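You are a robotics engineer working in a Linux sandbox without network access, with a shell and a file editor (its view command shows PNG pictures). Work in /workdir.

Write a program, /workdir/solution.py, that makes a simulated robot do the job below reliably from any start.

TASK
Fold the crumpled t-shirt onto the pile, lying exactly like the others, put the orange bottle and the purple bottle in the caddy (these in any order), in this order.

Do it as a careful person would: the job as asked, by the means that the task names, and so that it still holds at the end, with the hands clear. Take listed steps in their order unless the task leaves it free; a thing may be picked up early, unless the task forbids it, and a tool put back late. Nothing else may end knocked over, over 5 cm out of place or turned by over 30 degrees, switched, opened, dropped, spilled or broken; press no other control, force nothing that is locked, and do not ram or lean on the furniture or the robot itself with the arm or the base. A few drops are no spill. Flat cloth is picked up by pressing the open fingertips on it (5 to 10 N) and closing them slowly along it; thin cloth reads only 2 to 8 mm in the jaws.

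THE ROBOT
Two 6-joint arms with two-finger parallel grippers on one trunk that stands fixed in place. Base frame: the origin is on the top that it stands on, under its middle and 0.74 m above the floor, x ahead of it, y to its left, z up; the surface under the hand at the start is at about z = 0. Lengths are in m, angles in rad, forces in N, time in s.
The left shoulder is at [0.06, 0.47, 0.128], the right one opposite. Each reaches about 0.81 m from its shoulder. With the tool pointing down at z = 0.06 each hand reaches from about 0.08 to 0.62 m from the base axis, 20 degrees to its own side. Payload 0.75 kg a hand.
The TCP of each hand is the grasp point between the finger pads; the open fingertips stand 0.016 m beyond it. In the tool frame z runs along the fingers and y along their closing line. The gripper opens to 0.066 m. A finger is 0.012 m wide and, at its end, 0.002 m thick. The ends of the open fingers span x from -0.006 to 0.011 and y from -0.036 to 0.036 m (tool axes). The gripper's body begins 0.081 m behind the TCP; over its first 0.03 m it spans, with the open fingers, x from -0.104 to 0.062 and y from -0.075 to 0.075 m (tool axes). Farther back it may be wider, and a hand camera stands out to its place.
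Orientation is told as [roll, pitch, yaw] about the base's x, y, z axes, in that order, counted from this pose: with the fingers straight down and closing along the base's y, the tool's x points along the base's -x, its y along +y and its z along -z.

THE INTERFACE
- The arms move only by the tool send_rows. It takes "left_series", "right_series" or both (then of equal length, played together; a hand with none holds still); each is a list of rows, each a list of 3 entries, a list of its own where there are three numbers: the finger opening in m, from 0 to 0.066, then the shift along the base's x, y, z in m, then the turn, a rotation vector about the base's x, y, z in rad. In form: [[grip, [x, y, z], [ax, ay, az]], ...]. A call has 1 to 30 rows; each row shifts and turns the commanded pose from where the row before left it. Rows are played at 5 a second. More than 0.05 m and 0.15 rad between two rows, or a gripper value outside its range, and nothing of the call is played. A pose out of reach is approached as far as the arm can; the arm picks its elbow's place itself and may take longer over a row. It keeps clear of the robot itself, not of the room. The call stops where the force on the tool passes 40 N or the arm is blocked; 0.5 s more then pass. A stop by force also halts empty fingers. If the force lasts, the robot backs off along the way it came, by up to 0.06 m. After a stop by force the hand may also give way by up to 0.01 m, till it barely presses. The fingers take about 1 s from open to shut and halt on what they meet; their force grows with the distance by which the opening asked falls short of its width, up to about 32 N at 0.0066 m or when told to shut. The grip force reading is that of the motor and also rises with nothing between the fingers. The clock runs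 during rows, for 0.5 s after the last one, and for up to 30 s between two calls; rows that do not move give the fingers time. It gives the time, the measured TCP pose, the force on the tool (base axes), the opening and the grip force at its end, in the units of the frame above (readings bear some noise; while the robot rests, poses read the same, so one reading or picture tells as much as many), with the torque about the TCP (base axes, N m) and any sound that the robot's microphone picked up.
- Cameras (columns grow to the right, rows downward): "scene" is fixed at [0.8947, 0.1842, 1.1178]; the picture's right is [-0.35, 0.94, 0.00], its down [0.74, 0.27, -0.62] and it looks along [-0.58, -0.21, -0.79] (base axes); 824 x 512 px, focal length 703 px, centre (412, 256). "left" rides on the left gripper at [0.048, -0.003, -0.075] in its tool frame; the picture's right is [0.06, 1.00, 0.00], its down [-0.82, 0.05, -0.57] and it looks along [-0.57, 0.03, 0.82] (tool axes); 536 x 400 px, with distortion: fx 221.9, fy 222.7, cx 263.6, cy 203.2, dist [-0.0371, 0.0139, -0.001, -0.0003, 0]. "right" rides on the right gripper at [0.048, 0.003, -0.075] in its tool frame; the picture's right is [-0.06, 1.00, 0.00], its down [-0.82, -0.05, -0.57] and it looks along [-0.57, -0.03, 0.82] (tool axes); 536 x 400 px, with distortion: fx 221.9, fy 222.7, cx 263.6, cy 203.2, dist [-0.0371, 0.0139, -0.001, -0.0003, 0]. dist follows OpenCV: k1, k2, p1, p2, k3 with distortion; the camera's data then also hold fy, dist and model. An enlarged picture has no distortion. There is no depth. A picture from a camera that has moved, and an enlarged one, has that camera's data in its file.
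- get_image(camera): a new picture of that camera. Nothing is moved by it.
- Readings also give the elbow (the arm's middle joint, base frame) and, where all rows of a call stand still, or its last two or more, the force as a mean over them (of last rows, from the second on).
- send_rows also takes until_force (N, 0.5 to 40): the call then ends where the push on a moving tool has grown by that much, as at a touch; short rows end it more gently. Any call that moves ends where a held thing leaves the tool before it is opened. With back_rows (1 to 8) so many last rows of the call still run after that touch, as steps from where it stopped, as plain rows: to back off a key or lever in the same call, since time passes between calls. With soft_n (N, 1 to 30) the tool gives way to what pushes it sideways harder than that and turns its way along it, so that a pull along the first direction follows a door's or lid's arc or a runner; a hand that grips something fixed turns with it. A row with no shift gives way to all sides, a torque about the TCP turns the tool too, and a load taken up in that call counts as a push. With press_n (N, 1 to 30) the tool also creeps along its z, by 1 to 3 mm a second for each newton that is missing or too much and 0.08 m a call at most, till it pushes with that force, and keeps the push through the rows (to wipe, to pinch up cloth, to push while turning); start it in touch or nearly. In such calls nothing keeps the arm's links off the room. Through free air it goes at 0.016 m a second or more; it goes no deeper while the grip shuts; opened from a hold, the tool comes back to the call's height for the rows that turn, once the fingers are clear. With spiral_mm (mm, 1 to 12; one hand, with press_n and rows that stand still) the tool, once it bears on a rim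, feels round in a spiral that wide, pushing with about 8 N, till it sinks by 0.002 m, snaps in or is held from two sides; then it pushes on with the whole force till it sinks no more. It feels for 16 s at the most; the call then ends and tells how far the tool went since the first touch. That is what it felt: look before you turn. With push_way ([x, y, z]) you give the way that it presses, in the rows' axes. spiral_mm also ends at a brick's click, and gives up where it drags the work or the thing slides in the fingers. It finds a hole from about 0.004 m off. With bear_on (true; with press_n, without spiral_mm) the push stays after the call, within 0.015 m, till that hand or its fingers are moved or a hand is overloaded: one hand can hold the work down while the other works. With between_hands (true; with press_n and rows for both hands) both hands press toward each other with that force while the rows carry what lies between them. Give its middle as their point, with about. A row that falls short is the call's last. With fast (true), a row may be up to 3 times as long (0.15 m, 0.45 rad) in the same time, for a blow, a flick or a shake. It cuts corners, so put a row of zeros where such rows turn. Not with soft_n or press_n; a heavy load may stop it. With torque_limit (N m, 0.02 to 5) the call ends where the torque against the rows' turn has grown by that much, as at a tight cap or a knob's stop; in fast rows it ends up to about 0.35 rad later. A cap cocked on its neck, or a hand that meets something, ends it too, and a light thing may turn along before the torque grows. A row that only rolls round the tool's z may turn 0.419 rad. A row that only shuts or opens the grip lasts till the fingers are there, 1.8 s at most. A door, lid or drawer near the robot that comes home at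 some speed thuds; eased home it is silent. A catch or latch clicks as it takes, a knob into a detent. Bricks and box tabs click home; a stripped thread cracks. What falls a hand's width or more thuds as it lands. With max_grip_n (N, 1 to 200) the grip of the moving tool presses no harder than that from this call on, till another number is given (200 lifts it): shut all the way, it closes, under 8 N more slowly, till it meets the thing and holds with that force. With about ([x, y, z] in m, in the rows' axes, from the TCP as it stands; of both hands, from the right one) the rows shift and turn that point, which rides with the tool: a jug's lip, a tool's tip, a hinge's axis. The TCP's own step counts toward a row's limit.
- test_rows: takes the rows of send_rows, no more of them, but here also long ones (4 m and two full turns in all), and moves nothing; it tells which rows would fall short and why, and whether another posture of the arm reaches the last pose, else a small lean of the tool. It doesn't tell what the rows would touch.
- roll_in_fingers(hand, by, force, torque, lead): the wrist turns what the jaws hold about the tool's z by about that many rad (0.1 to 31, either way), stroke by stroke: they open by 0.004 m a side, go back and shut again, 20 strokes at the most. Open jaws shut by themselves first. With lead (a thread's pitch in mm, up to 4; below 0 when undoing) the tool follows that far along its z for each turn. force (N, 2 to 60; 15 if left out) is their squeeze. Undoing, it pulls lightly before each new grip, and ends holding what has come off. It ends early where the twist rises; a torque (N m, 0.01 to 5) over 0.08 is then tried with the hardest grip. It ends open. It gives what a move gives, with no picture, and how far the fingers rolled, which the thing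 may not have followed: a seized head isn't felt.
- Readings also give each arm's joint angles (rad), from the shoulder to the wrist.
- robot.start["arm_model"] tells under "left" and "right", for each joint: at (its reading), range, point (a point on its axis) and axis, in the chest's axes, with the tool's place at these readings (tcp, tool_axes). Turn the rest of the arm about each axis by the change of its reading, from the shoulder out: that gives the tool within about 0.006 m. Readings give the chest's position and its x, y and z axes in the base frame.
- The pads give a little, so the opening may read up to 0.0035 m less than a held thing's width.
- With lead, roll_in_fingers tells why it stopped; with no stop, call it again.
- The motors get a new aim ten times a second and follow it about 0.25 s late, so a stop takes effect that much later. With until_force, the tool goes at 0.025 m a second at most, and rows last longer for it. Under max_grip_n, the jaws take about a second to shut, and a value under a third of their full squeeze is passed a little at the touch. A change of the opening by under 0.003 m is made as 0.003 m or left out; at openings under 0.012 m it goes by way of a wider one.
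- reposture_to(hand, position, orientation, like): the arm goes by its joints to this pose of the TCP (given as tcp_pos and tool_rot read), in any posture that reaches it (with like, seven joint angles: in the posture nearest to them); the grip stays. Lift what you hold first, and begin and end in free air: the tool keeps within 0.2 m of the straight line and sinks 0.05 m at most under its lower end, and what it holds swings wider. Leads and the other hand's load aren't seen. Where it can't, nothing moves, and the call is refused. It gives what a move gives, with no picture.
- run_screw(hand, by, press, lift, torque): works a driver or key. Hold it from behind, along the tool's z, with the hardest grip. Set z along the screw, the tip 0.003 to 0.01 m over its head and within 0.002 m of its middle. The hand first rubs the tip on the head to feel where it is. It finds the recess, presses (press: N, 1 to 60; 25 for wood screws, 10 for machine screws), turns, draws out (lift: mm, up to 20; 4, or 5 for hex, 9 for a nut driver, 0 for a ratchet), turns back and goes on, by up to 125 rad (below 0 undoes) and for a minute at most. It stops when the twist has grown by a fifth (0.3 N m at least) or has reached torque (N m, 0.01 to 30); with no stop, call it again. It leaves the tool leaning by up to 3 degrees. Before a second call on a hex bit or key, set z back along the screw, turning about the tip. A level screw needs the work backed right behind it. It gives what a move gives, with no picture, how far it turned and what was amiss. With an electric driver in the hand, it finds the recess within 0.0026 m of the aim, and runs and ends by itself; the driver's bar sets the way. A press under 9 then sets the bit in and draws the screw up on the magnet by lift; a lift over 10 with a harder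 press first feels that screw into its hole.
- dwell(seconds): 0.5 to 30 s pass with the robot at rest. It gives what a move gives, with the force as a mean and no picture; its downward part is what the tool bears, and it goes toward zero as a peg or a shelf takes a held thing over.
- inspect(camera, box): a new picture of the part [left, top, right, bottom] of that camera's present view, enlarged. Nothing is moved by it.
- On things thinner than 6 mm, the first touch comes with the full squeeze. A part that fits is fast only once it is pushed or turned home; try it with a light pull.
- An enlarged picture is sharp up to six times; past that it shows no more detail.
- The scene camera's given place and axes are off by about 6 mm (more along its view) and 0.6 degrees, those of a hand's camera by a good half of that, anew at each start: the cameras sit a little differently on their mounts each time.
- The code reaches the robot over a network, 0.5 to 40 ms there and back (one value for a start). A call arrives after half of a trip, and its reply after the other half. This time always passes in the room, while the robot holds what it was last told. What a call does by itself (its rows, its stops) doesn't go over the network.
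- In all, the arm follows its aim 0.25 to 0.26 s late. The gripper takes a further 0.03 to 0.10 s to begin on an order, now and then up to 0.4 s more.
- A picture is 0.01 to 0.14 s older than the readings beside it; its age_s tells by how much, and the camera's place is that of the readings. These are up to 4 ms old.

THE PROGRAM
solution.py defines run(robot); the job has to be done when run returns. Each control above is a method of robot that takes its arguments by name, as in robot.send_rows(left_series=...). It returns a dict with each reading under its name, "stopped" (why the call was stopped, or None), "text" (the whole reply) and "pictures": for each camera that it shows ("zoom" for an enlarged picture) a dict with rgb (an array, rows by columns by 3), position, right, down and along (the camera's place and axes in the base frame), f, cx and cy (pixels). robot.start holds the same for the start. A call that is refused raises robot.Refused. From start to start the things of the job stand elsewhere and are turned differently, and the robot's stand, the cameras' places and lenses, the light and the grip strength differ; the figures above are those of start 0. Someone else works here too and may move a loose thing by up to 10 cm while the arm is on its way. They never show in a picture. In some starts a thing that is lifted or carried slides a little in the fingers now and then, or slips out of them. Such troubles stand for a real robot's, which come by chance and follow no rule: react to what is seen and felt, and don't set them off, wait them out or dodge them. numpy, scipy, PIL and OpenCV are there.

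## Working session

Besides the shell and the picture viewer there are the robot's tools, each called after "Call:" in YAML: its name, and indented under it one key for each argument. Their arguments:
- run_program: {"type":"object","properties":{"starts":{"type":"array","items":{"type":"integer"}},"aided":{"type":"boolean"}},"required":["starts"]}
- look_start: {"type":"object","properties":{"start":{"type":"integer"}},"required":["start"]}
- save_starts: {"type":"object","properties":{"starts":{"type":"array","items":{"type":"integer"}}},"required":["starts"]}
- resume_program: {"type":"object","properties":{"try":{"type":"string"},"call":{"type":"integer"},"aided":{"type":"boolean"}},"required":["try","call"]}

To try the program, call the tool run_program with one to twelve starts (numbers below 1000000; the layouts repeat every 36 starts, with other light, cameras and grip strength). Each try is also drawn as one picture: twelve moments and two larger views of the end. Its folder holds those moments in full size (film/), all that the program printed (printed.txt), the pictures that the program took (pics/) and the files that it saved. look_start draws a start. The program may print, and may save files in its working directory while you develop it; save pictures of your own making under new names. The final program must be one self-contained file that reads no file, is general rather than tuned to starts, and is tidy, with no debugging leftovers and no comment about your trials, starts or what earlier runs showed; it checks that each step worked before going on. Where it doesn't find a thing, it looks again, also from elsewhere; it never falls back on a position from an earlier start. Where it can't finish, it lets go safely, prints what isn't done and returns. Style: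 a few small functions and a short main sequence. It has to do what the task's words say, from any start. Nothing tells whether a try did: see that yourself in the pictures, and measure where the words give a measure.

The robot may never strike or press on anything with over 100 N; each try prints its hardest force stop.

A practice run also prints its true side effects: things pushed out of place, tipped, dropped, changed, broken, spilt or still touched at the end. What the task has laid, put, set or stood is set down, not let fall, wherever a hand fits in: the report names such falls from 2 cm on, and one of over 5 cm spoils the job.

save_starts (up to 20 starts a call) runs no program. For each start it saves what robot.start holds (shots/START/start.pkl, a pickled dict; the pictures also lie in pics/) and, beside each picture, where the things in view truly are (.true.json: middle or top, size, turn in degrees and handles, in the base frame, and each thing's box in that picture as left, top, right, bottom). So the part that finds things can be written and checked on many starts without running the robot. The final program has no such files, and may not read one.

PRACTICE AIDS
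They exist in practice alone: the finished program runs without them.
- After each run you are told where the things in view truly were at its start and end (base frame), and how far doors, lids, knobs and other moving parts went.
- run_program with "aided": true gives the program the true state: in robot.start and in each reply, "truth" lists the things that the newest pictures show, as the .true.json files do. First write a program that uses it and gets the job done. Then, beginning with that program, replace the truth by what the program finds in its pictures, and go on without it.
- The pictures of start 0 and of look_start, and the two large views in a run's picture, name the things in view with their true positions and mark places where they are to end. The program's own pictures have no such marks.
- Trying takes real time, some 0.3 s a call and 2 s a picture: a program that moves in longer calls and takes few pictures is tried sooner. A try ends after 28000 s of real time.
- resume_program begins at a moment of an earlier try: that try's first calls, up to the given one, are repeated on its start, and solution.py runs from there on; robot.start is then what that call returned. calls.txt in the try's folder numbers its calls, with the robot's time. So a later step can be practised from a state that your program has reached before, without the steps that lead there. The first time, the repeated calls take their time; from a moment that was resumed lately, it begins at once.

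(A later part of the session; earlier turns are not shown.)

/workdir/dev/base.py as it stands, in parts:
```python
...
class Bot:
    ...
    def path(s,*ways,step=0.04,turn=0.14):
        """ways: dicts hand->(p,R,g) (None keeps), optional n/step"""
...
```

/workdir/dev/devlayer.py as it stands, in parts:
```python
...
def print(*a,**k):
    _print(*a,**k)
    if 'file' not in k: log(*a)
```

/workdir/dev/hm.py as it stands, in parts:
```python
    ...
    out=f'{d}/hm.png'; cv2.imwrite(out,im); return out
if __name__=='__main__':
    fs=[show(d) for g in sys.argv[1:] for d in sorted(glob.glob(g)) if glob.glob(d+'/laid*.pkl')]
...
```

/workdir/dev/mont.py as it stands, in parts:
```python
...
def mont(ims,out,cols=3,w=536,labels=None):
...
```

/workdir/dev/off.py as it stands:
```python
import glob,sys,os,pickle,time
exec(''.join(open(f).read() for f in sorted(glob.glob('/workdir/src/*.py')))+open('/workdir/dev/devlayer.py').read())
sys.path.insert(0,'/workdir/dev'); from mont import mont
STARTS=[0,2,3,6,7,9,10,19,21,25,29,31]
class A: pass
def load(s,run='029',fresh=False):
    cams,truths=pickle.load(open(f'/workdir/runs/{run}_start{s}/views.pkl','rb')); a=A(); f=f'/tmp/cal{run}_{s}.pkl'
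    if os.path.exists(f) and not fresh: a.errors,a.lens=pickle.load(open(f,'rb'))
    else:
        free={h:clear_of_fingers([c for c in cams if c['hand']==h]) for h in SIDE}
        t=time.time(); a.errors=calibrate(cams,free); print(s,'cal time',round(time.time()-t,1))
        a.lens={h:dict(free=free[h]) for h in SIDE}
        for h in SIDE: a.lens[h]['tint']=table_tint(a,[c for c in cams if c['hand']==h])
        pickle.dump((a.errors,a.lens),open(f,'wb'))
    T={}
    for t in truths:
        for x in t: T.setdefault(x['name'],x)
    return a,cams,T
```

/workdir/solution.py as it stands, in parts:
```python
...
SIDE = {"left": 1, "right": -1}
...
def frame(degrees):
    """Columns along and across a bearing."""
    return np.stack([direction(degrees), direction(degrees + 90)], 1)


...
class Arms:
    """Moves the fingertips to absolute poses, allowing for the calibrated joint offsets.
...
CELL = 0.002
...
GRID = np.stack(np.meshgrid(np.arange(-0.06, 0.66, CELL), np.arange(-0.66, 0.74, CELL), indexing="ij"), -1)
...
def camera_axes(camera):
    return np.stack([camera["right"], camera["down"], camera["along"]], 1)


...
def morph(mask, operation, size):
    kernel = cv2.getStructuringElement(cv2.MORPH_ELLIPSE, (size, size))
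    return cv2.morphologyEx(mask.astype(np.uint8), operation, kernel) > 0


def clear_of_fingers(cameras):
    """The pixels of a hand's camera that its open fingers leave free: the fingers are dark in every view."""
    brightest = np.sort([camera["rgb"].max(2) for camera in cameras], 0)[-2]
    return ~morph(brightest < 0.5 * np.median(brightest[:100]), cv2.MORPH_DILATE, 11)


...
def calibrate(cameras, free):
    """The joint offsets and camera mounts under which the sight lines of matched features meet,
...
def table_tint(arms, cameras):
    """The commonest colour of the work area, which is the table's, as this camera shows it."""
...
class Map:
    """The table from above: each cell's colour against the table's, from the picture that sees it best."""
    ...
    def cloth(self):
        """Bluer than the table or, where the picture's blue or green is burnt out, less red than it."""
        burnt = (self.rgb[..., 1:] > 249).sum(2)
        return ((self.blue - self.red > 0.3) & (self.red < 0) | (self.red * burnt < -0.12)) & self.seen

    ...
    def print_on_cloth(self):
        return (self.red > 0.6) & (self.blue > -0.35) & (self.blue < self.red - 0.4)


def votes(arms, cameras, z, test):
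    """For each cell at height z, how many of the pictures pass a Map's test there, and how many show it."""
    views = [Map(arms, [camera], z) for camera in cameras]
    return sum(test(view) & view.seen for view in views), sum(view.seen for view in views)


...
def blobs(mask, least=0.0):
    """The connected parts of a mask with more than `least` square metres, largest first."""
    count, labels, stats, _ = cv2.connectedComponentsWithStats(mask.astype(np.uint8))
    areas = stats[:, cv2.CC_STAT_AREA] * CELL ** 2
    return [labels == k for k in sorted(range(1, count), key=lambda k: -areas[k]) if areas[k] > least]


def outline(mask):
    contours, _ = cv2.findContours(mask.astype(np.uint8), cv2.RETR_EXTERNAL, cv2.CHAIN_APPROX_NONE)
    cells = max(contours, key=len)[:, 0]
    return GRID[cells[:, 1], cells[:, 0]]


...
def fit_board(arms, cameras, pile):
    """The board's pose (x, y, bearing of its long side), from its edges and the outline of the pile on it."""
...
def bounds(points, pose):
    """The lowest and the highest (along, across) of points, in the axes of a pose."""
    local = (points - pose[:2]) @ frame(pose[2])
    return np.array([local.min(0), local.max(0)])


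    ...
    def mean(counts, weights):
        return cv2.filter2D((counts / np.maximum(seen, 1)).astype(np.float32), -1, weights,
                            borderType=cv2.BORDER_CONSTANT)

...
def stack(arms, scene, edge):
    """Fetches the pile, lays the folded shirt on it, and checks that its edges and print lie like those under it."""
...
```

```bash
cd /workdir && sed -n 1,22p solution.py && sed -n 225,260p solution.py && sed -n 304,505p solution.py && sed -n 1063,1181p solution.py; cat /tmp/seq.py; head -c 1500 runs/072_start390/calls.txt
```

```text
"""Fold the crumpled t-shirt onto the pile, then stand the two bottles in the caddy.

All places are in the base frame, in metres; angles given to tool() are in degrees.
"""
from collections import namedtuple
from contextlib import contextmanager, suppress

import cv2
import numpy as np
from scipy.ndimage import binary_fill_holes
from scipy.optimize import least_squares
from scipy.spatial.transform import Rotation

SIDE = {"left": 1, "right": -1}
SHOULDER = {hand: np.array([0.06, 0.47 * side, 0.128]) for hand, side in SIDE.items()}
UPPER_ARM, FOREARM, WRIST, TIP, REACH = 0.3058, 0.3, 0.2, 0.016, 0.787
OPEN, EMPTY = 0.066, 0.0012
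DOWN = np.diag([-1.0, 1.0, -1.0])
UP = np.array([0.0, 0.0, 1.0])


class Failed(Exception):
def camera_axes(camera):
    return np.stack([camera["right"], camera["down"], camera["along"]], 1)


def lens_matrix(camera):
    return np.array([[camera["f"], 0, camera["cx"]], [0, camera["fy"], camera["cy"]], [0, 0, 1]])


def snap(arms, hand):
    """A picture from a hand's camera, with the pose that the motors report."""
    camera = arms.robot.get_image(camera=hand)["pictures"][hand]
    return dict(camera, hand=hand, pose=arms.reading(hand))


def true_pose(camera, errors):
    """Place and axes of a hand's camera, given the joint offsets and the errors of its mount."""
    tcp, axes = camera["pose"]
    true_tcp, true_axes = deflect(camera["hand"], tcp, axes, errors[:6])
    return (true_tcp + true_axes @ (axes.T @ (camera["position"] - tcp) + errors[9:]),
            true_axes @ turn(errors[6:9]) @ axes.T @ camera_axes(camera))


def sight_lines(camera, pixels):
    """Unit rays through pixels, in the camera's axes."""
    pixels = np.asarray(pixels, float).reshape(-1, 1, 2)
    flat = cv2.undistortPoints(pixels, lens_matrix(camera), np.asarray(camera["dist"], float))[:, 0]
    return unit(np.c_[flat, np.ones(len(flat))])


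def morph(mask, operation, size):
    kernel = cv2.getStructuringElement(cv2.MORPH_ELLIPSE, (size, size))
    return cv2.morphologyEx(mask.astype(np.uint8), operation, kernel) > 0


def clear_of_fingers(cameras):
    """The pixels of a hand's camera that its open fingers leave free: the fingers are dark in every view."""
def chroma(rgb):
    """Red and blue against green, as logarithms: light and shade hardly change them."""
    logs = np.log(rgb.astype(np.float32) + 8)
    return logs[..., ::2] - logs[..., 1:2]


def from_above(arms, camera, z):
    """The picture redrawn on GRID for things at height z, and how steeply each cell is seen (0: not at all)."""
    place, axes = true_pose(camera, arms.errors[camera["hand"]])
    size = GRID.shape[1::-1]
    to_cell = np.array([[0, CELL, GRID[0, 0, 0] - place[0]], [CELL, 0, GRID[0, 0, 1] - place[1]], [0, 0, z - place[2]]])
    maps = cv2.initUndistortRectifyMap(lens_matrix(camera), np.asarray(camera["dist"], float),
                                       np.linalg.inv(axes.T @ to_cell), np.eye(3), size, cv2.CV_32FC1)
    rays = unit(np.dstack([GRID - place[:2], np.full(GRID.shape[:2], z - place[2])]))
    free = cv2.remap(arms.lens[camera["hand"]]["free"].astype(np.uint8), *maps, cv2.INTER_NEAREST)
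    rgb = cv2.remap(camera["rgb"], *maps, cv2.INTER_LINEAR, borderMode=cv2.BORDER_REPLICATE)
    return rgb, free * (rays @ axes[:, 2] > 0.45) * -rays[..., 2]


def table_tint(arms, cameras):
    """The commonest colour of the work area, which is the table's, as this camera shows it."""
    area = (GRID[..., 0] < 0.45) & (abs(GRID[..., 1]) < 0.5)
    views = [from_above(arms, camera, 0) for camera in cameras]
    colours = np.vstack([chroma(rgb[(steep > 0.6) & area & (rgb.max(2) > 80)]) for rgb, steep in views])
    tint = np.median(colours, 0)
    for radius in (0.15, 0.08):
        tint = np.median(colours[np.linalg.norm(colours - tint, axis=1) < radius], 0)
    return tint


class Map:
    """The table from above: each cell's colour against the table's, from the picture that sees it best."""

    def __init__(self, arms, cameras, z=0.005):
        views = [from_above(arms, camera, z) for camera in cameras]
        steep = np.array([steep for _, steep in views])
        self.seen = steep.max(0) > 0
        best = steep.argmax(0)
        self.rgb = np.take_along_axis(np.array([rgb for rgb, _ in views]), best[None, ..., None], 0)[0]
        self.rgb[~self.seen] = 0
        tints = np.array([arms.lens[camera["hand"]]["tint"] for camera in cameras])
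        self.red, self.blue = np.moveaxis(chroma(self.rgb) - tints[best], 2, 0)
        self.bright = self.rgb.max(2)

    def table(self):
        return (np.hypot(self.red, self.blue) < 0.08) & (self.bright > 60)

    def cloth(self):
        """Bluer than the table or, where the picture's blue or green is burnt out, less red than it."""
        burnt = (self.rgb[..., 1:] > 249).sum(2)
        return ((self.blue - self.red > 0.3) & (self.red < 0) | (self.red * burnt < -0.12)) & self.seen

    def board(self):
        return (self.red > 0.05) & (self.red < 0.2) & (self.blue > 0.055) & self.seen

    def white(self):
        return (self.red > 0.08) & (self.red < 0.23) & (abs(self.blue) < 0.08) & (self.bright > 70)

    def glare(self):
        return self.rgb[..., 0] > 249

    def orange(self):
        return (self.red > 0.33) & (self.blue < -0.5)

    def purple(self):
        return (self.red > 0.35) & (self.blue > 0.5)

    def print_on_cloth(self):
        return (self.red > 0.6) & (self.blue > -0.35) & (self.blue < self.red - 0.4)


def votes(arms, cameras, z, test):
    """For each cell at height z, how many of the pictures pass a Map's test there, and how many show it."""
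    views = [Map(arms, [camera], z) for camera in cameras]
    return sum(test(view) & view.seen for view in views), sum(view.seen for view in views)


def near(point, radius):
    return np.linalg.norm(GRID - point[:2], axis=2) < radius


def outside(points, pose, size):
    """How far points lie outside a rectangle of this size at pose (x, y, bearing); negative inside."""
    return (abs((points - pose[:2]) @ frame(pose[2])) - size / 2).max(-1)


def blobs(mask, least=0.0):
    """The connected parts of a mask with more than `least` square metres, largest first."""
    count, labels, stats, _ = cv2.connectedComponentsWithStats(mask.astype(np.uint8))
    areas = stats[:, cv2.CC_STAT_AREA] * CELL ** 2
    return [labels == k for k in sorted(range(1, count), key=lambda k: -areas[k]) if areas[k] > least]


def outline(mask):
    contours, _ = cv2.findContours(mask.astype(np.uint8), cv2.RETR_EXTERNAL, cv2.CHAIN_APPROX_NONE)
    cells = max(contours, key=len)[:, 0]
    return GRID[cells[:, 1], cells[:, 0]]


def garments(view):
    """Masks of the blue shirts in a map, their prints included."""
    cloth = morph(view.cloth(), cv2.MORPH_OPEN, 3)
    cloth |= view.print_on_cloth() & morph(cloth, cv2.MORPH_DILATE, 31)
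    return [binary_fill_holes(blob) for blob in blobs(morph(cloth, cv2.MORPH_CLOSE, 5), 0.008)]


# ---------------------------------------------------------------- finding things

BOARD, FOLDED, CADDY = vec(0.26, 0.21), vec(0.229, 0.189), vec(0.13, 0.085)
BOTTLE_RADIUS, BOTTLE_BODY = 0.019, 0.06
STANDING, LYING = [()], [(0,), (45,), (90,), (135,)]
WAYS = direction(np.arange(0, 360, 15)).T
SURVEY = [((0.23, 0.48, 0.33, 0, 0), (0.2, -0.25, 0.33, 0, 0)),
          ((0.36, 0.38, 0.21, -30, 0), (0.36, -0.36, 0.21, 30, 0)),
          ((0.19, 0.31, 0.27, -10, 0), (0.19, 0.08, 0.27, 0, 0)),
          ((0.19, 0.11, 0.27, 0, 0), (0.19, -0.12, 0.27, 10, 0)),
          ((0.31, 0.08, 0.24, 0, 0), (0.42, -0.17, 0.19, 0, 10)),
          ((0.42, 0.31, 0.19, 0, 10), (0.31, 0.06, 0.24, 0, 0)),
          ((0.32, 0.27, 0.29, -90, 13), (0.32, -0.11, 0.29, 90, 13)),
          ((0.17, 0.26, 0.22, -45, 10), (0.2, -0.34, 0.27, 70, 0))]


def look(arms, **views):
    """Takes each named hand to its (x, y, z, heading, lean), and a picture from there."""
    arms.rise(views, 0.15)
    arms.move({hand: (vec(*view[:3]), tool(*view[3:]), OPEN) for hand, view in views.items()},
              dict.fromkeys(views, ()))
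    return [snap(arms, hand) for hand in views]


def survey(arms):
    """Looks over the table with both hands and calibrates them on what they saw."""
    arms.rise(SIDE, 0.28)
    cameras = [camera for left, right in SURVEY for camera in look(arms, left=left, right=right)]
    own = {hand: [camera for camera in cameras if camera["hand"] == hand] for hand in SIDE}
    arms.lens = {hand: {"free": clear_of_fingers(own[hand])} for hand in SIDE}
    arms.errors = calibrate(cameras, {hand: arms.lens[hand]["free"] for hand in SIDE})
    for hand in SIDE:
        arms.lens[hand]["tint"] = table_tint(arms, own[hand])
    return cameras


def shirts_in(arms, cameras):
    """The middles of the crumpled shirt and of the pile, which lies to its left."""
    blue, seen = votes(arms, cameras, 0.02, lambda view: view.cloth() | view.print_on_cloth())
    found = [GRID[blob].mean(0) for blob in blobs(morph((blue > 0.6 * seen) & (blue > 1), cv2.MORPH_OPEN, 5), 0.01)]
    if len(found) < 2:
        raise Failed("the shirt and the pile are not both to be seen")
    return sorted(found[:2], key=lambda middle: middle[1])


def fit_board(arms, cameras, pile):
    """The board's pose (x, y, bearing of its long side), from its edges and the outline of the pile on it."""
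    middle, edges = pile.mean(0), []
    for camera in cameras:
        view = Map(arms, [camera], 0.006)
        board = morph(view.board() & near(middle, 0.2) & ~near(SHOULDER["left"], 0.11), cv2.MORPH_OPEN, 2)
        edges.append(GRID[board & morph(view.table() & ~view.board(), cv2.MORPH_DILATE, 3)])

    def gaps(pose):
        return np.r_[outside(np.vstack(edges), pose, BOARD - CELL), 0.3 * outside(pile[::4], pose, FOLDED)]

    fits = [least_squares(gaps, [*middle, angle], bounds=([-1, -1, -48], [1, 1, 48]), loss="cauchy", f_scale=0.003,
                          x_scale=[1, 1, 500]) for angle in (-30, -15, 0, 15, 30)]
    return min(fits, key=lambda fit: fit.cost).x


def find_board(arms, guess):
    """The board's pose and two pictures of it from above, taken with the left hand."""
    for height in (0.31, 0.36, 0.33):
        cameras = []
        for aside in (-0.075, 0.075):
            place = guess[:2] + frame(guess[2]) @ vec(-0.12, aside)
            cameras += look(arms, left=(max(place[0], 0.17), place[1], height, guess[2], 0))
        blue, seen = votes(arms, cameras, 0.05, lambda view: view.cloth() | view.print_on_cloth())
        piles = [outline(blob) for blob in blobs((blue > 0) & (blue == seen), 0.015)]
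        if piles:
            pose = fit_board(arms, cameras, min(piles, key=lambda pile: np.hypot(*pile.mean(0) - guess[:2])))
            if np.hypot(*pose[:2] - guess[:2]) < 0.05:
                return pose, cameras
            guess = pose
    raise Failed("the pile is not to be seen")


def top_shirt(arms, cameras, board, z):
    """The outline of the cloth on the board, taken to be at height z, and the middle of its print."""
    view = Map(arms, cameras, z)
    for shirt in garments(view):
        if outside(GRID[shirt].mean(0), board, BOARD) < 0:
            prints = blobs(view.print_on_cloth() & shirt, 0.001)
            if prints:
                return outline(shirt), GRID[prints[0]].mean(0)
    raise Failed("no shirt is to be seen face up on the board")


def bounds(points, pose):
    """The lowest and the highest (along, across) of points, in the axes of a pose."""
    local = (points - pose[:2]) @ frame(pose[2])
    return np.array([local.min(0), local.max(0)])


def fit_caddy(arms, cameras):
def lift_by_fold(arms, edge):
    """Lifts the folded shirt by the corners of its fold; gives half the distance between the hands."""
    grips, half = end_corners(edge, 0.02)
    pinch(arms, {hand: (grips[hand], tool(-90 * side, 24)) for hand, side in SIDE.items()}, 0.045, 0.009)
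    arms.move(*[{hand: (at(grips[hand] + vec(ahead, 0), z),) for hand in SIDE}
                for ahead, z in ((0.025, 0.07), (0.07, 0.16), (0.12, 0.23), (0.13, PILE_TOP + 0.27))], step=0.03)
    holding(arms)
    return half


def lay_on_pile(arms, half, pile):
    """Lays the shirt, which hangs by its fold, on the pile, collar first, so that it comes to lie face up."""
    def stop(slope, spare):
        along, up = (HANGING + spare) * direction(slope) + (-0.106, 0.012)
        return {hand: (at(pile[:2] + frame(pile[2]) @ vec(along, side * half), PILE_TOP + up),
                       tool(pile[2] - 90 * side, 24)) for hand, side in SIDE.items()}

    arms.move(stop(90, 0.035), PAUSE, PAUSE, step=0.03)
    holding(arms)
    arms.move(*[stop(*place) for place in LAYING], step=0.022)
    holding(arms)
    unroll(arms, {hand: place for hand, (place, _) in stop(*LAYING[-1]).items()}, pile[2])


def pat_flat(arms, pile):
    """Pats the laid shirt all over with the left hand's open fingertips."""
    stops = []
    for side in (1, -1):
        for along, across in zip(np.linspace(-0.055, 0.095, 7)[::side], 4 * (0.056, 0.032)):
            place = pile[:2] + frame(pile[2]) @ vec(along, side * across)
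            above, below = ({"left": (at(place, PILE_TOP + up), tool(pile[2]), 0.048)} for up in (0.06, 0.008))
            stops += [above, below, {"left": ()}, above]
    arms.move({"left": (stops[0]["left"][0] + 0.06 * UP, tool(pile[2]))})
    arms.move(*stops, step=0.03)


# ---------------------------------------------------------------- the job

class Scene:
    """Where the things are; the shirt is laid out along y = `lane`, and folded to the left of y = `verge`."""

    def __init__(self, arms):
        cameras = survey(arms)
        self.heap, pile = shirts_in(arms, cameras)
        self.board = vec(*pile, 0)
        self.room = bare_table(arms, cameras)
        self.brink = table_end(self.room)
        self.caddy = fit_caddy(arms, cameras)
        if self.caddy is None:
            self.caddy = find_caddy(arms, None)
        self.bottles = {colour: spot_bottle(arms, cameras, colour) for colour in COLOURS}
        for colour in COLOURS:
            if self.bottles[colour] is None:
                self.bottles[colour] = find_bottle(arms, colour, None, 0)
        x, y = rim(self.caddy).T
        self.verge = max(-0.12, (y + np.where(x < 0.32, 0.018, 0.053)).max())
        self.lane = max(self.verge + 0.157, np.clip(pile[1] - 0.43, 0.03, 0.045))


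def fold_shirt(arms, scene):
    """Folds the crumpled shirt on the table; gives its outline."""
    for colour in sorted(COLOURS, key=lambda colour: scene.bottles[colour][1]):
        if scene.bottles[colour][1] > scene.verge - 0.175:
            park_bottle(arms, scene, colour, scene.verge - 0.175)
    for _ in range(3):
        with arms.trying():
            spread_by_cuffs(arms, scene.heap, max(scene.lane, rim(scene.caddy)[:, 1].max() + 0.22))
            break
    edge = lay_face_down(arms, scene.lane, scene.brink)
    edge, collar = fold_side(arms, edge, collar_of(edge, scene.brink), "right", scene.brink)
    edge, collar = slide_right(arms, edge, collar, scene.verge, scene.brink)
    edge, collar = fold_side(arms, edge, collar, "left", scene.brink)
    return halve(arms, edge, collar)


def stack(arms, scene, edge):
    """Fetches the pile, lays the folded shirt on it, and checks that its edges and print lie like those under it."""
    cameras = fetch_pile(arms, scene, edge)
    model, model_print = top_shirt(arms, cameras, scene.board, PILE_TOP - 0.005)
    pile = scene.board + (*frame(scene.board[2]) @ bounds(model, scene.board).mean(0), 0)
    half = lift_by_fold(arms, edge)
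    lay_on_pile(arms, half, pile)
    arms.rest("right")
    with arms.trying():
        pat_flat(arms, pile)
    scene.board, cameras = find_board(arms, scene.board)
    edge, its_print = top_shirt(arms, cameras, scene.board, PILE_TOP + 0.032)
    if abs(bounds(edge, pile) - bounds(model, pile)).max() > 0.03 or np.hypot(*its_print - model_print) > 0.045:
        raise Failed("it does not lie like the others")


def shirt_onto_pile(arms, scene):
    """Folds the shirt and lays it on the pile, which is slid within reach of both hands for that, and back."""
    edge = fold_shirt(arms, scene)
    arms.rest("right")
    scene.board = home = find_board(arms, scene.board)[0]
    do(arms, "laying the shirt neatly on the pile", stack, scene, edge)
    arms.rest("right")
    do(arms, "sliding the pile back", return_pile, scene, home)


def do(arms, what, step, *arguments):
    """Runs one part of the job; where it can't be finished, lets go and says so."""
    try:
        return step(arms, *arguments)
    except (Failed, ValueError, IndexError, arms.robot.Refused) as trouble:
        print(f"Not done: {what}: {trouble}")
        arms.let_go()


def run(robot):
    arms = Arms(robot)
    scene = do(arms, "finding the things, and so the whole job", Scene)
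    if scene:
        do(arms, "folding the shirt onto the pile", shirt_onto_pile, scene)
        do(arms, "taking the left hand away", Arms.rest, "left")
        for colour in sorted(COLOURS, key=lambda colour: np.hypot(*scene.bottles[colour][:2] - scene.caddy[:2])):
            do(arms, f"putting the {colour} bottle in the caddy", stow_bottle, scene, colour)
        do(arms, "taking the right hand away", Arms.rest, "right")
import sys,glob,cv2,numpy as np,json
sys.path.insert(0,'/workdir/dev'); from mont import mont
src=''.join(open(f).read() for f in sorted(glob.glob('/workdir/src/*.py'))); log=lambda *a:None; exec(src)
def top(f,z=0.005):
    c=json.load(open(f[:-3]+'json')); c={k:np.array(v) if isinstance(v,list) else v for k,v in c.items()}
    rgb=cv2.imread(f); place=c['position']; axes=camera_axes(c); r=0.0015; x0,y0=0.0,-0.24
    to=np.array([[0,r,x0-place[0]],[r,0,y0-place[1]],[0,0,z-place[2]]])
    m=cv2.initUndistortRectifyMap(lens_matrix(c),np.asarray(c['dist'],float),np.linalg.inv(axes.T@to),np.eye(3),(380,390),cv2.CV_32FC1)
    return cv2.remap(rgb,*m,cv2.INTER_LINEAR)
ims=[];labs=[]
for s in sys.argv[2:]:
    d=f'runs/{sys.argv[1]}_start{s}'
    R=sorted(glob.glob(d+'/pics/*right.png')); L={int(f.split('/')[-1][:3]) for f in glob.glob(d+'/pics/*left.png')}
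    n=[int(f.split('/')[-1][:3]) for f in R]
    pairs=[(k,f) for k,f in zip(n,R) if k-1 in L and k>30]
    pick=[p for i,p in enumerate(pairs) if i and p[0]-pairs[i-1][0]<=4]
    for k,f in pick: ims.append(top(f)); labs.append(f'{s} {k}')
mont(ims,'view/m.png',6,300,labs)
1 1.2 s send_rows
2 4.1 s send_rows
3 4.1 s get_image
4 4.1 s get_image
5 6.0 s send_rows
6 6.0 s get_image
7 6.0 s get_image
8 9.0 s send_rows
9 9.0 s get_image
10 9.0 s get_image
11 10.8 s send_rows
12 10.8 s get_image
13 10.8 s get_image
14 12.7 s send_rows
15 12.8 s get_image
16 12.8 s get_image
17 14.7 s send_rows
18 14.7 s get_image
19 14.7 s get_image
20 18.1 s send_rows
21 18.1 s get_image
22 18.1 s get_image
23 20.2 s send_rows
24 20.2 s get_image
25 20.2 s get_image
26 33.4 s send_rows
27 33.4 s get_image
28 34.5 s send_rows
29 34.5 s get_image
30 35.5 s send_rows
31 36.8 s send_rows
32 38.1 s send_rows
33 39.8 s send_rows
34 40.7 s send_rows
35 41.5 s send_rows
36 43.0 s send_rows
37 43.9 s send_rows
38 45.2 s send_rows
39 45.9 s send_rows
40 47.0 s send_rows
41 47.0 s get_image
42 48.2 s send_rows
43 48.2 s get_image
44 50.2 s send_rows
45 50.2 s get_image
46 51.4 s send_rows
47 51.4 s get_image
48 52.3 s send_rows
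49 53.7 s send_rows
50 55.0 s send_rows
51 58.1 s send_rows
52 59.0 s send_rows
53 59.8 s send_rows
54 61.3 s send_rows
55 62.2 s send_rows
56 63.5 s send_rows
57 64.6 s send_rows
58 64.6 s get_image
59 65.8 s send_rows
60 65.8 s get_image
61 70.1 s send_rows
62 70.1 s get_image
63 70.1 s get_image
64 72.4 s send_rows
65 73.5 s send_rows
66 75.2 s send_rows
67 76.3 s send_rows
68 80.3 s send_rows
69 82.2 s send_rows
70 87.4 s send_rows
71 88.5 s send_rows
72 89.8 s send_rows
73 91.8 s send_rows
74 91.8 s get_image
75 91.8 s get_image
76 92.9 s send_rows
```

View /workdir/runs/072_start385/film.png

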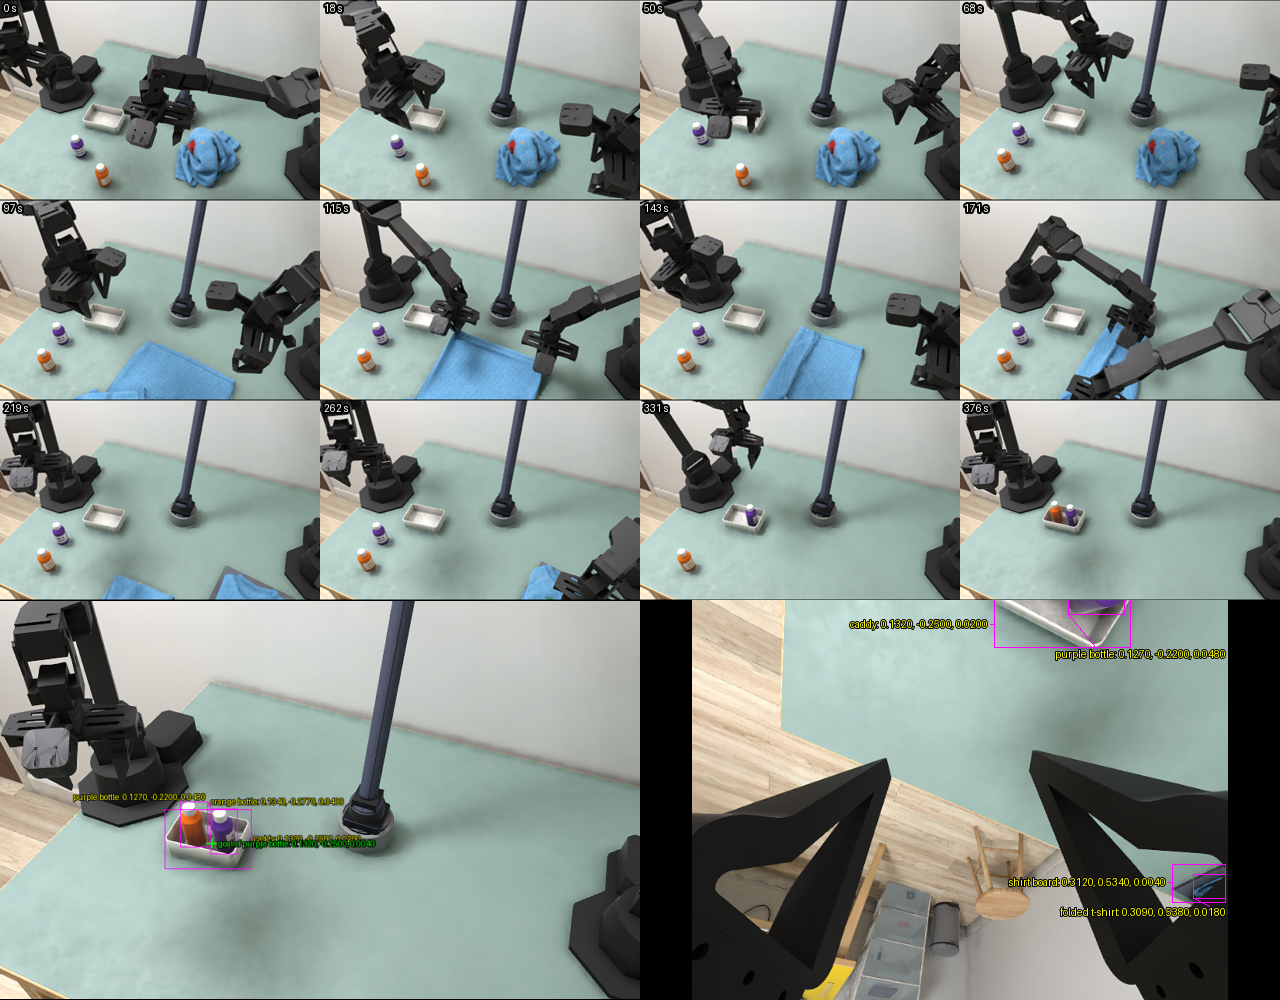

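View /workdir/runs/072_start373/film.png

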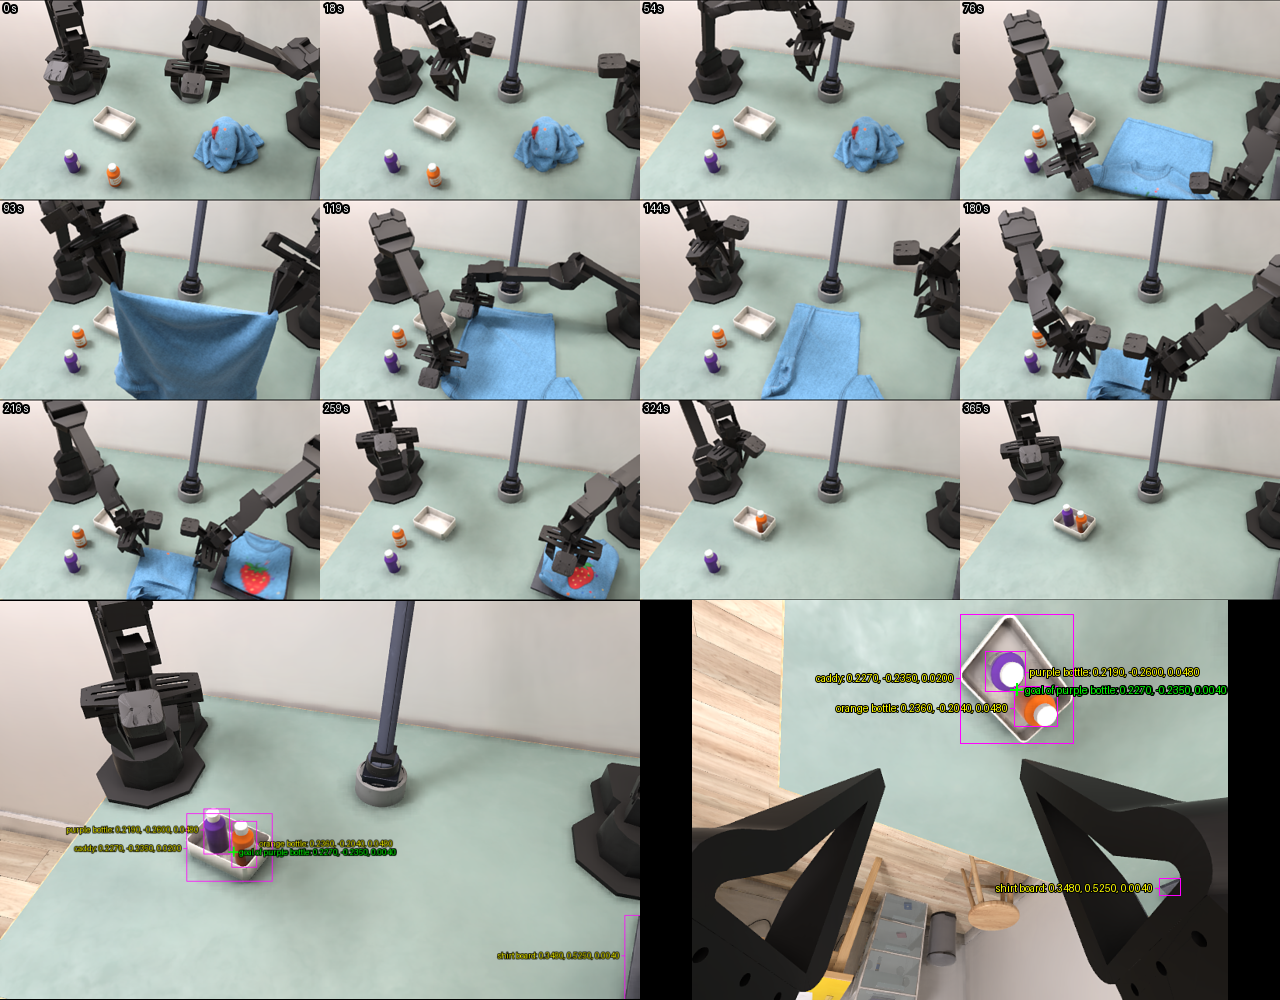

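```bash
cd /workdir && head -40 /tmp/rec.py; echo ----; ls dev; cat runs/072_start385/pics/205_left.json; sed -n 113,135p solution.py; grep -n "PILE_TOP\s*[,=]" solution.py | head -3; sed -n 636,657p solution.py; ls runs/072_start385/pics | tr '\n' ' '
```

```text
exec(open('/workdir/dev/off.py').read())
import json
def recorded(d):
    """call number -> camera dict for every get_image call of a dev run"""
    calls=[l.split() for l in open(d+'/calls.txt')]
    pics=sorted(f for f in glob.glob(d+'/pics/*.png') if not f.split('/')[-1].startswith('000') and f.endswith(('left.png','right.png')))
    ns=[int(c[0]) for c in calls if c[3]=='get_image']
    assert len(ns)==len(pics),(len(ns),len(pics))
    return dict(zip(ns,pics))
def arms_at(d,n):
    a=Arms.__new__(Arms); a.__dict__.update(pickle.load(open(f'{d}/st/{n}.pkl','rb'))[0]); return a
def cam_at(d,n,R=None):
    f=(R or recorded(d))[n]; c=json.load(open(f[:-3]+'json')); hand=f.split('_')[-1][:-4]
    c={k:np.array(v) if isinstance(v,list) else v for k,v in c.items()}
    return dict(c,rgb=cv2.imread(f)[...,::-1].copy(),hand=hand,pose=arms_at(d,n).reading(hand))
----
acts.py
ba.py
base.py
cal.py
caltest.py
calx.py
camerr.py
colstat.py
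devlayer.py
e1.py
e10.py
e11.py
e12.py
e13.py
e14.py
e15.py
e16.py
e17.py
e18.py
e19.py
e2.py
e20.py
e21.py
e22.py
e23.py
e24.py
e25.py
e26.py
e27.py
e28.py
e29.py
e3.py
e30.py
e31.py
e4.py
e40.py
e41.py
e44.py
e45.py
e46.py
e47.py
e49.py
e5.py
e50.py
e51.py
e52.py
e6.py
e7.py
e8.py
e9.py
ed.py
full.py
hi.py
hm.py
hooks.py
lay.py
mont.py
noboth.py
off.py
off2.py
p2.py
p3.py
rep.sh
t1.py
t2.py
top.py
vis.py
{"position": [0.125, 0.2156, 0.4049], "right": [0.1859, 0.9818, -0.0402], "down": [0.8138, -0.131, 0.5662], "along": [0.5505, -0.1379, -0.8233], "f": 221.9, "cx": 263.6, "cy": 203.2, "fy": 222.7, "dist": [-0.0371, 0.0139, -0.001, -0.0003, 0], "model": "radial", "age_s": 0.02}class Arms:
    """Moves the fingertips to absolute poses, allowing for the calibrated joint offsets.

    Every move starts from the measured pose, so the lag of the soft joints never adds up."""

    def __init__(self, robot):
        self.robot = robot
        self.reply = robot.start
        self.errors = {hand: np.zeros(12) for hand in SIDE}
        self.lens = {}
        self.grip = dict.fromkeys(SIDE, OPEN)
        self.aim = {hand: self.reading(hand)[1] for hand in SIDE}

    def reading(self, hand):
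        axes = Rotation.from_euler("xyz", self.reply[hand + "_tool_rot"]).as_matrix() @ DOWN
        return np.array(self.reply[hand + "_tcp_pos"]), axes

    def fingertips(self, hand, tcp, axes):
        tcp, axes = deflect(hand, tcp, axes, self.errors[hand][:6])
        return tcp + TIP * axes[:, 2], axes

    def tip(self, hand):
        return self.fingertips(hand, *self.reading(hand))[0]
844:LENGTH, HEM, HANGING, PILE_TOP = 0.43, 0.295, 0.203, 0.05
def fetch_pile(arms, scene, edge):
    """Slides the board up to the folded shirt with this outline, where the right hand too reaches over the pile.

    Where the left arm's foot bars the way, the board goes forward first."""
    def reach(pose):
        return np.hypot(*pose[:2] + frame(pose[2]) @ vec(0.11, -0.075) - SHOULDER["right"][:2])

    def cost(pose):
        crowding = max(0, 0.016 - outside(edge[::5], pose, BOARD).min()) + max(0, 0.278 - pose[0])
        crowding += max(0, 0.15 - np.hypot(*pose[:2] + frame(pose[2]) @ vec(-0.12, 0.08) - SHOULDER["left"][:2]))
        return max(reach(pose), 0.71) + 5 * crowding + 0.002 * max(0, abs(pose[2]) - 12)

    for _ in range(4):
        (now, push), (later, _) = (best_push(board, cost) for board in (scene.board, pushed(scene.board, FORWARD)))
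        behind = scene.board[:2] - (BOARD[0] / 2 + 0.025) * direction(scene.board[2])
        barred = later + 0.06 < now and np.hypot(*behind - SHOULDER["left"][:2]) > 0.18
        cameras = push_board(arms, scene, FORWARD if barred else push, 6)
        if reach(scene.board) < 0.82:
            return cameras
    raise Failed("the pile does not slide within reach of both hands")


000_left.json 000_left.png 000_right.json 000_right.png 000_scene.json 000_scene.png 003_left.json 003_left.png 004_right.json 004_right.png 007_left.json 007_left.png 008_right.json 008_right.png 010_left.json 010_left.png 011_right.json 011_right.png 013_left.json 013_left.png 014_right.json 014_right.png 017_left.json 017_left.png 018_right.json 018_right.png 020_left.json 020_left.png 021_right.json 021_right.png 024_left.json 024_left.png 025_right.json 025_right.png 027_left.json 027_left.png 028_right.json 028_right.png 031_right.json 031_right.png 033_right.json 033_right.png 046_right.json 046_right.png 048_right.json 048_right.png 051_right.json 051_right.png 053_right.json 053_right.png 066_right.json 066_right.png 068_right.json 068_right.png 071_left.json 071_left.png 072_right.json 072_right.png 086_left.json 086_left.png 087_right.json 087_right.png 090_left.json 090_left.png 091_right.json 091_right.png 105_left.json 105_left.png 106_right.json 106_right.png 108_left.json 108_left.png 109_right.json 109_right.png 122_left.json 122_left.png 123_right.json 123_right.png 125_left.json 125_left.png 126_right.json 126_right.png 133_left.json 133_left.png 134_right.json 134_right.png 136_left.json 136_left.png 137_right.json 137_right.png 149_left.json 149_left.png 150_right.json 150_right.png 152_left.json 152_left.png 153_right.json 153_right.png 163_left.json 163_left.png 164_right.json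 164_right.png 166_left.json 166_left.png 167_right.json 167_right.png 171_left.json 171_left.png 173_left.json 173_left.png 181_left.json 181_left.png 183_left.json 183_left.png 205_left.json 205_left.png 207_left.json 207_left.png 215_left.json 215_left.png 217_left.json 217_left.png 220_right.json 220_right.png 222_right.json 222_right.png 225_right.json 225_right.png 227_right.json 227_right.png 233_right.json 233_right.png 240_right.json 240_right.png 242_right.json 242_right.png 244_right.json 244_right.png 246_right.json 246_right.png 248_right.json 248_right.png 250_right.json 250_right.png 252_right.json 252_right.png 255_right.json 255_right.png 261_right.json 261_right.png 267_right.json 267_right.png 270_right.json 270_right.png 272_right.json 272_right.png 274_right.json 274_right.png 
```

```bash
cd /workdir && cat > /tmp/measure.py <<'E'
import sys,glob,json,cv2,numpy as np
from multiprocessing import Pool
sys.path.insert(0,'/workdir/dev'); from mont import mont
exec(open('/workdir/solution.py').read())
M={'left':(np.array([.048,-.003,-.075]),np.array([[.06,1,0],[-.82,.05,-.57],[-.57,.03,.82]]).T),
   'right':(np.array([.048,.003,-.075]),np.array([[-.06,1,0],[-.82,-.05,-.57],[-.57,-.03,.82]]).T)}
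def cam(f):
    c=json.load(open(f[:-3]+'json')); h=f.split('_')[-1][:-4]
    c={k:np.array(v) if isinstance(v,list) else v for k,v in c.items()}
    p,R=M[h]; u,_,v=np.linalg.svd(R); R=u@v
    A=camera_axes(c)@R.T; u,_,v=np.linalg.svd(A); A=u@v
    return dict(c,rgb=cv2.imread(f)[...,::-1].copy(),hand=h,pose=(c['position']-A@p,A))
def one(d):
    P=[f for f in sorted(glob.glob(d+'/pics/*.png')) if not f.split('/')[-1].startswith('000')]
    cams=[cam(f) for f in P[:16]]
    a=Arms.__new__(Arms)
    own={h:[c for c in cams if c['hand']==h] for h in SIDE}
    a.lens={h:{'free':clear_of_fingers(own[h])} for h in SIDE}
    a.errors=calibrate(cams,{h:a.lens[h]['free'] for h in SIDE})
    for h in SIDE: a.lens[h]['tint']=table_tint(a,own[h])
    L=[f for f in P if f.endswith('left.png')]; n=[int(f.split('/')[-1][:3]) for f in L]
    k=[i for i in range(1,len(n)) if n[i]-n[i-1]>=19 and n[i]>150][-1]
    out=[];ims=[]
    for fs,z in ((L[k-2:k],0.047),(L[k:k+2],0.075),(L[-2:],0.075)):
        cs=[cam(f) for f in fs]
        blue,seen=votes(a,cs,0.05,lambda v:v.cloth()|v.print_on_cloth())
        pile=max((outline(b) for b in blobs((blue>0)&(blue==seen),0.015)),key=lambda p:p.mean(0)[1])
        pose=fit_board(a,cs,pile)
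        # an edge is where every view that shows the cell sees cloth
        blue,seen=votes(a,cs,z,lambda v:v.cloth()|v.print_on_cloth())
        m=morph((blue>0)&(blue==seen),cv2.MORPH_CLOSE,5)
        b=min(blobs(m,0.015),key=lambda b:np.hypot(*GRID[b].mean(0)-pose[:2]))
        e=outline(b); out.append((bounds(e,pose),pose,(e-pose[:2])@frame(pose[2])))
        v=Map(a,cs,z); g=np.stack(np.meshgrid(np.arange(-.17,.17,.001),np.arange(-.15,.15,.001),indexing='ij'),-1)
        w=g@frame(pose[2]).T+pose[:2]
        im=cv2.remap(v.rgb[...,::-1].copy(),((w[...,1]-GRID[0,0,1])/CELL).astype('f'),((w[...,0]-GRID[0,0,0])/CELL).astype('f'),cv2.INTER_LINEAR)
        lo,hi=out[0][0]
        px=lambda p:(int((p[1]+.15)*1000),int((p[0]+.17)*1000))
        cv2.rectangle(im,px(lo),px(hi),(0,255,255),1); cv2.rectangle(im,px(lo-.015),px(hi+.015),(0,0,255),1)
        ims.append(im)
    return d[-3:],out,ims
if __name__=='__main__':
    cv2.setNumThreads(1)
    with Pool(4) as p: R=p.map(one,sorted(glob.glob(f'runs/{sys.argv[1]}_start*')))
    ims=[];labs=[]
    for s,o,im in R:
        m=o[0][0]
        print(s,'model',np.round((m[1]-m[0])*1000),*[f'| size {np.round((b[1]-b[0]-m[1]+m[0])*1000)} edges(back,right,front,left) {np.round((b-m).ravel()*1000)}' for b,_,_ in o[1:]])
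        ims+=im[1:]; labs+=[s+' laid',s+' end']
    mont(ims,'view/m.png',6,300,labs)
E
OMP_NUM_THREADS=1 timeout 300 python3 /tmp/measure.py 072
```

```text
360 model [218. 183.] | size [20. 25.] edges(back,right,front,left) [-10. -19.  10.   6.] | size [18. 24.] edges(back,right,front,left) [-12. -20.   6.   4.]
362 model [218. 181.] | size [23. 11.] edges(back,right,front,left) [-16.  -6.   7.   5.] | size [22. 11.] edges(back,right,front,left) [-17.  -9.   5.   1.]
368 model [222. 184.] | size [17. 10.] edges(back,right,front,left) [-9. -4.  9.  5.] | size [20. 10.] edges(back,right,front,left) [-9. -5. 11.  5.]
371 model [217. 183.] | size [24. 12.] edges(back,right,front,left) [-5. -5. 19.  6.] | size [20. 16.] edges(back,right,front,left) [-13. -10.   6.   6.]
373 model [217. 182.] | size [27. 19.] edges(back,right,front,left) [ -1. -10.  26.   9.] | size [30. 25.] edges(back,right,front,left) [ -3. -12.  27.  13.]
376 model [221. 183.] | size [14.  9.] edges(back,right,front,left) [-11.  -4.   3.   4.] | size [15. 12.] edges(back,right,front,left) [-8. -8.  7.  4.]
378 model [217. 181.] | size [24.  4.] edges(back,right,front,left) [-8. -3. 15.  1.] | size [17.  3.] edges(back,right,front,left) [-15.  -6.   1.  -3.]
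383 model [217. 180.] | size [17. 15.] edges(back,right,front,left) [-3. -6. 14. 10.] | size [17. 15.] edges(back,right,front,left) [-13.  -8.   4.   7.]
385 model [217. 181.] | size [25. 29.] edges(back,right,front,left) [-13.  -9.  12.  20.] | size [22. 33.] edges(back,right,front,left) [-20. -12.   2.  22.]
389 model [218. 181.] | size [22. 18.] edges(back,right,front,left) [-14. -15.   7.   3.] | size [25. 19.] edges(back,right,front,left) [-15. -15.  10.   5.]
390 model [217. 181.] | size [26.  6.] edges(back,right,front,left) [-12.  -0.  14.   5.] | size [27.  8.] edges(back,right,front,left) [-11.  -2.  16.   6.]
391 model [219. 181.] | size [23. 12.] edges(back,right,front,left) [-15.  -8.   9.   5.] | size [25. 14.] edges(back,right,front,left) [-12.  -7.  14.   8.]
```

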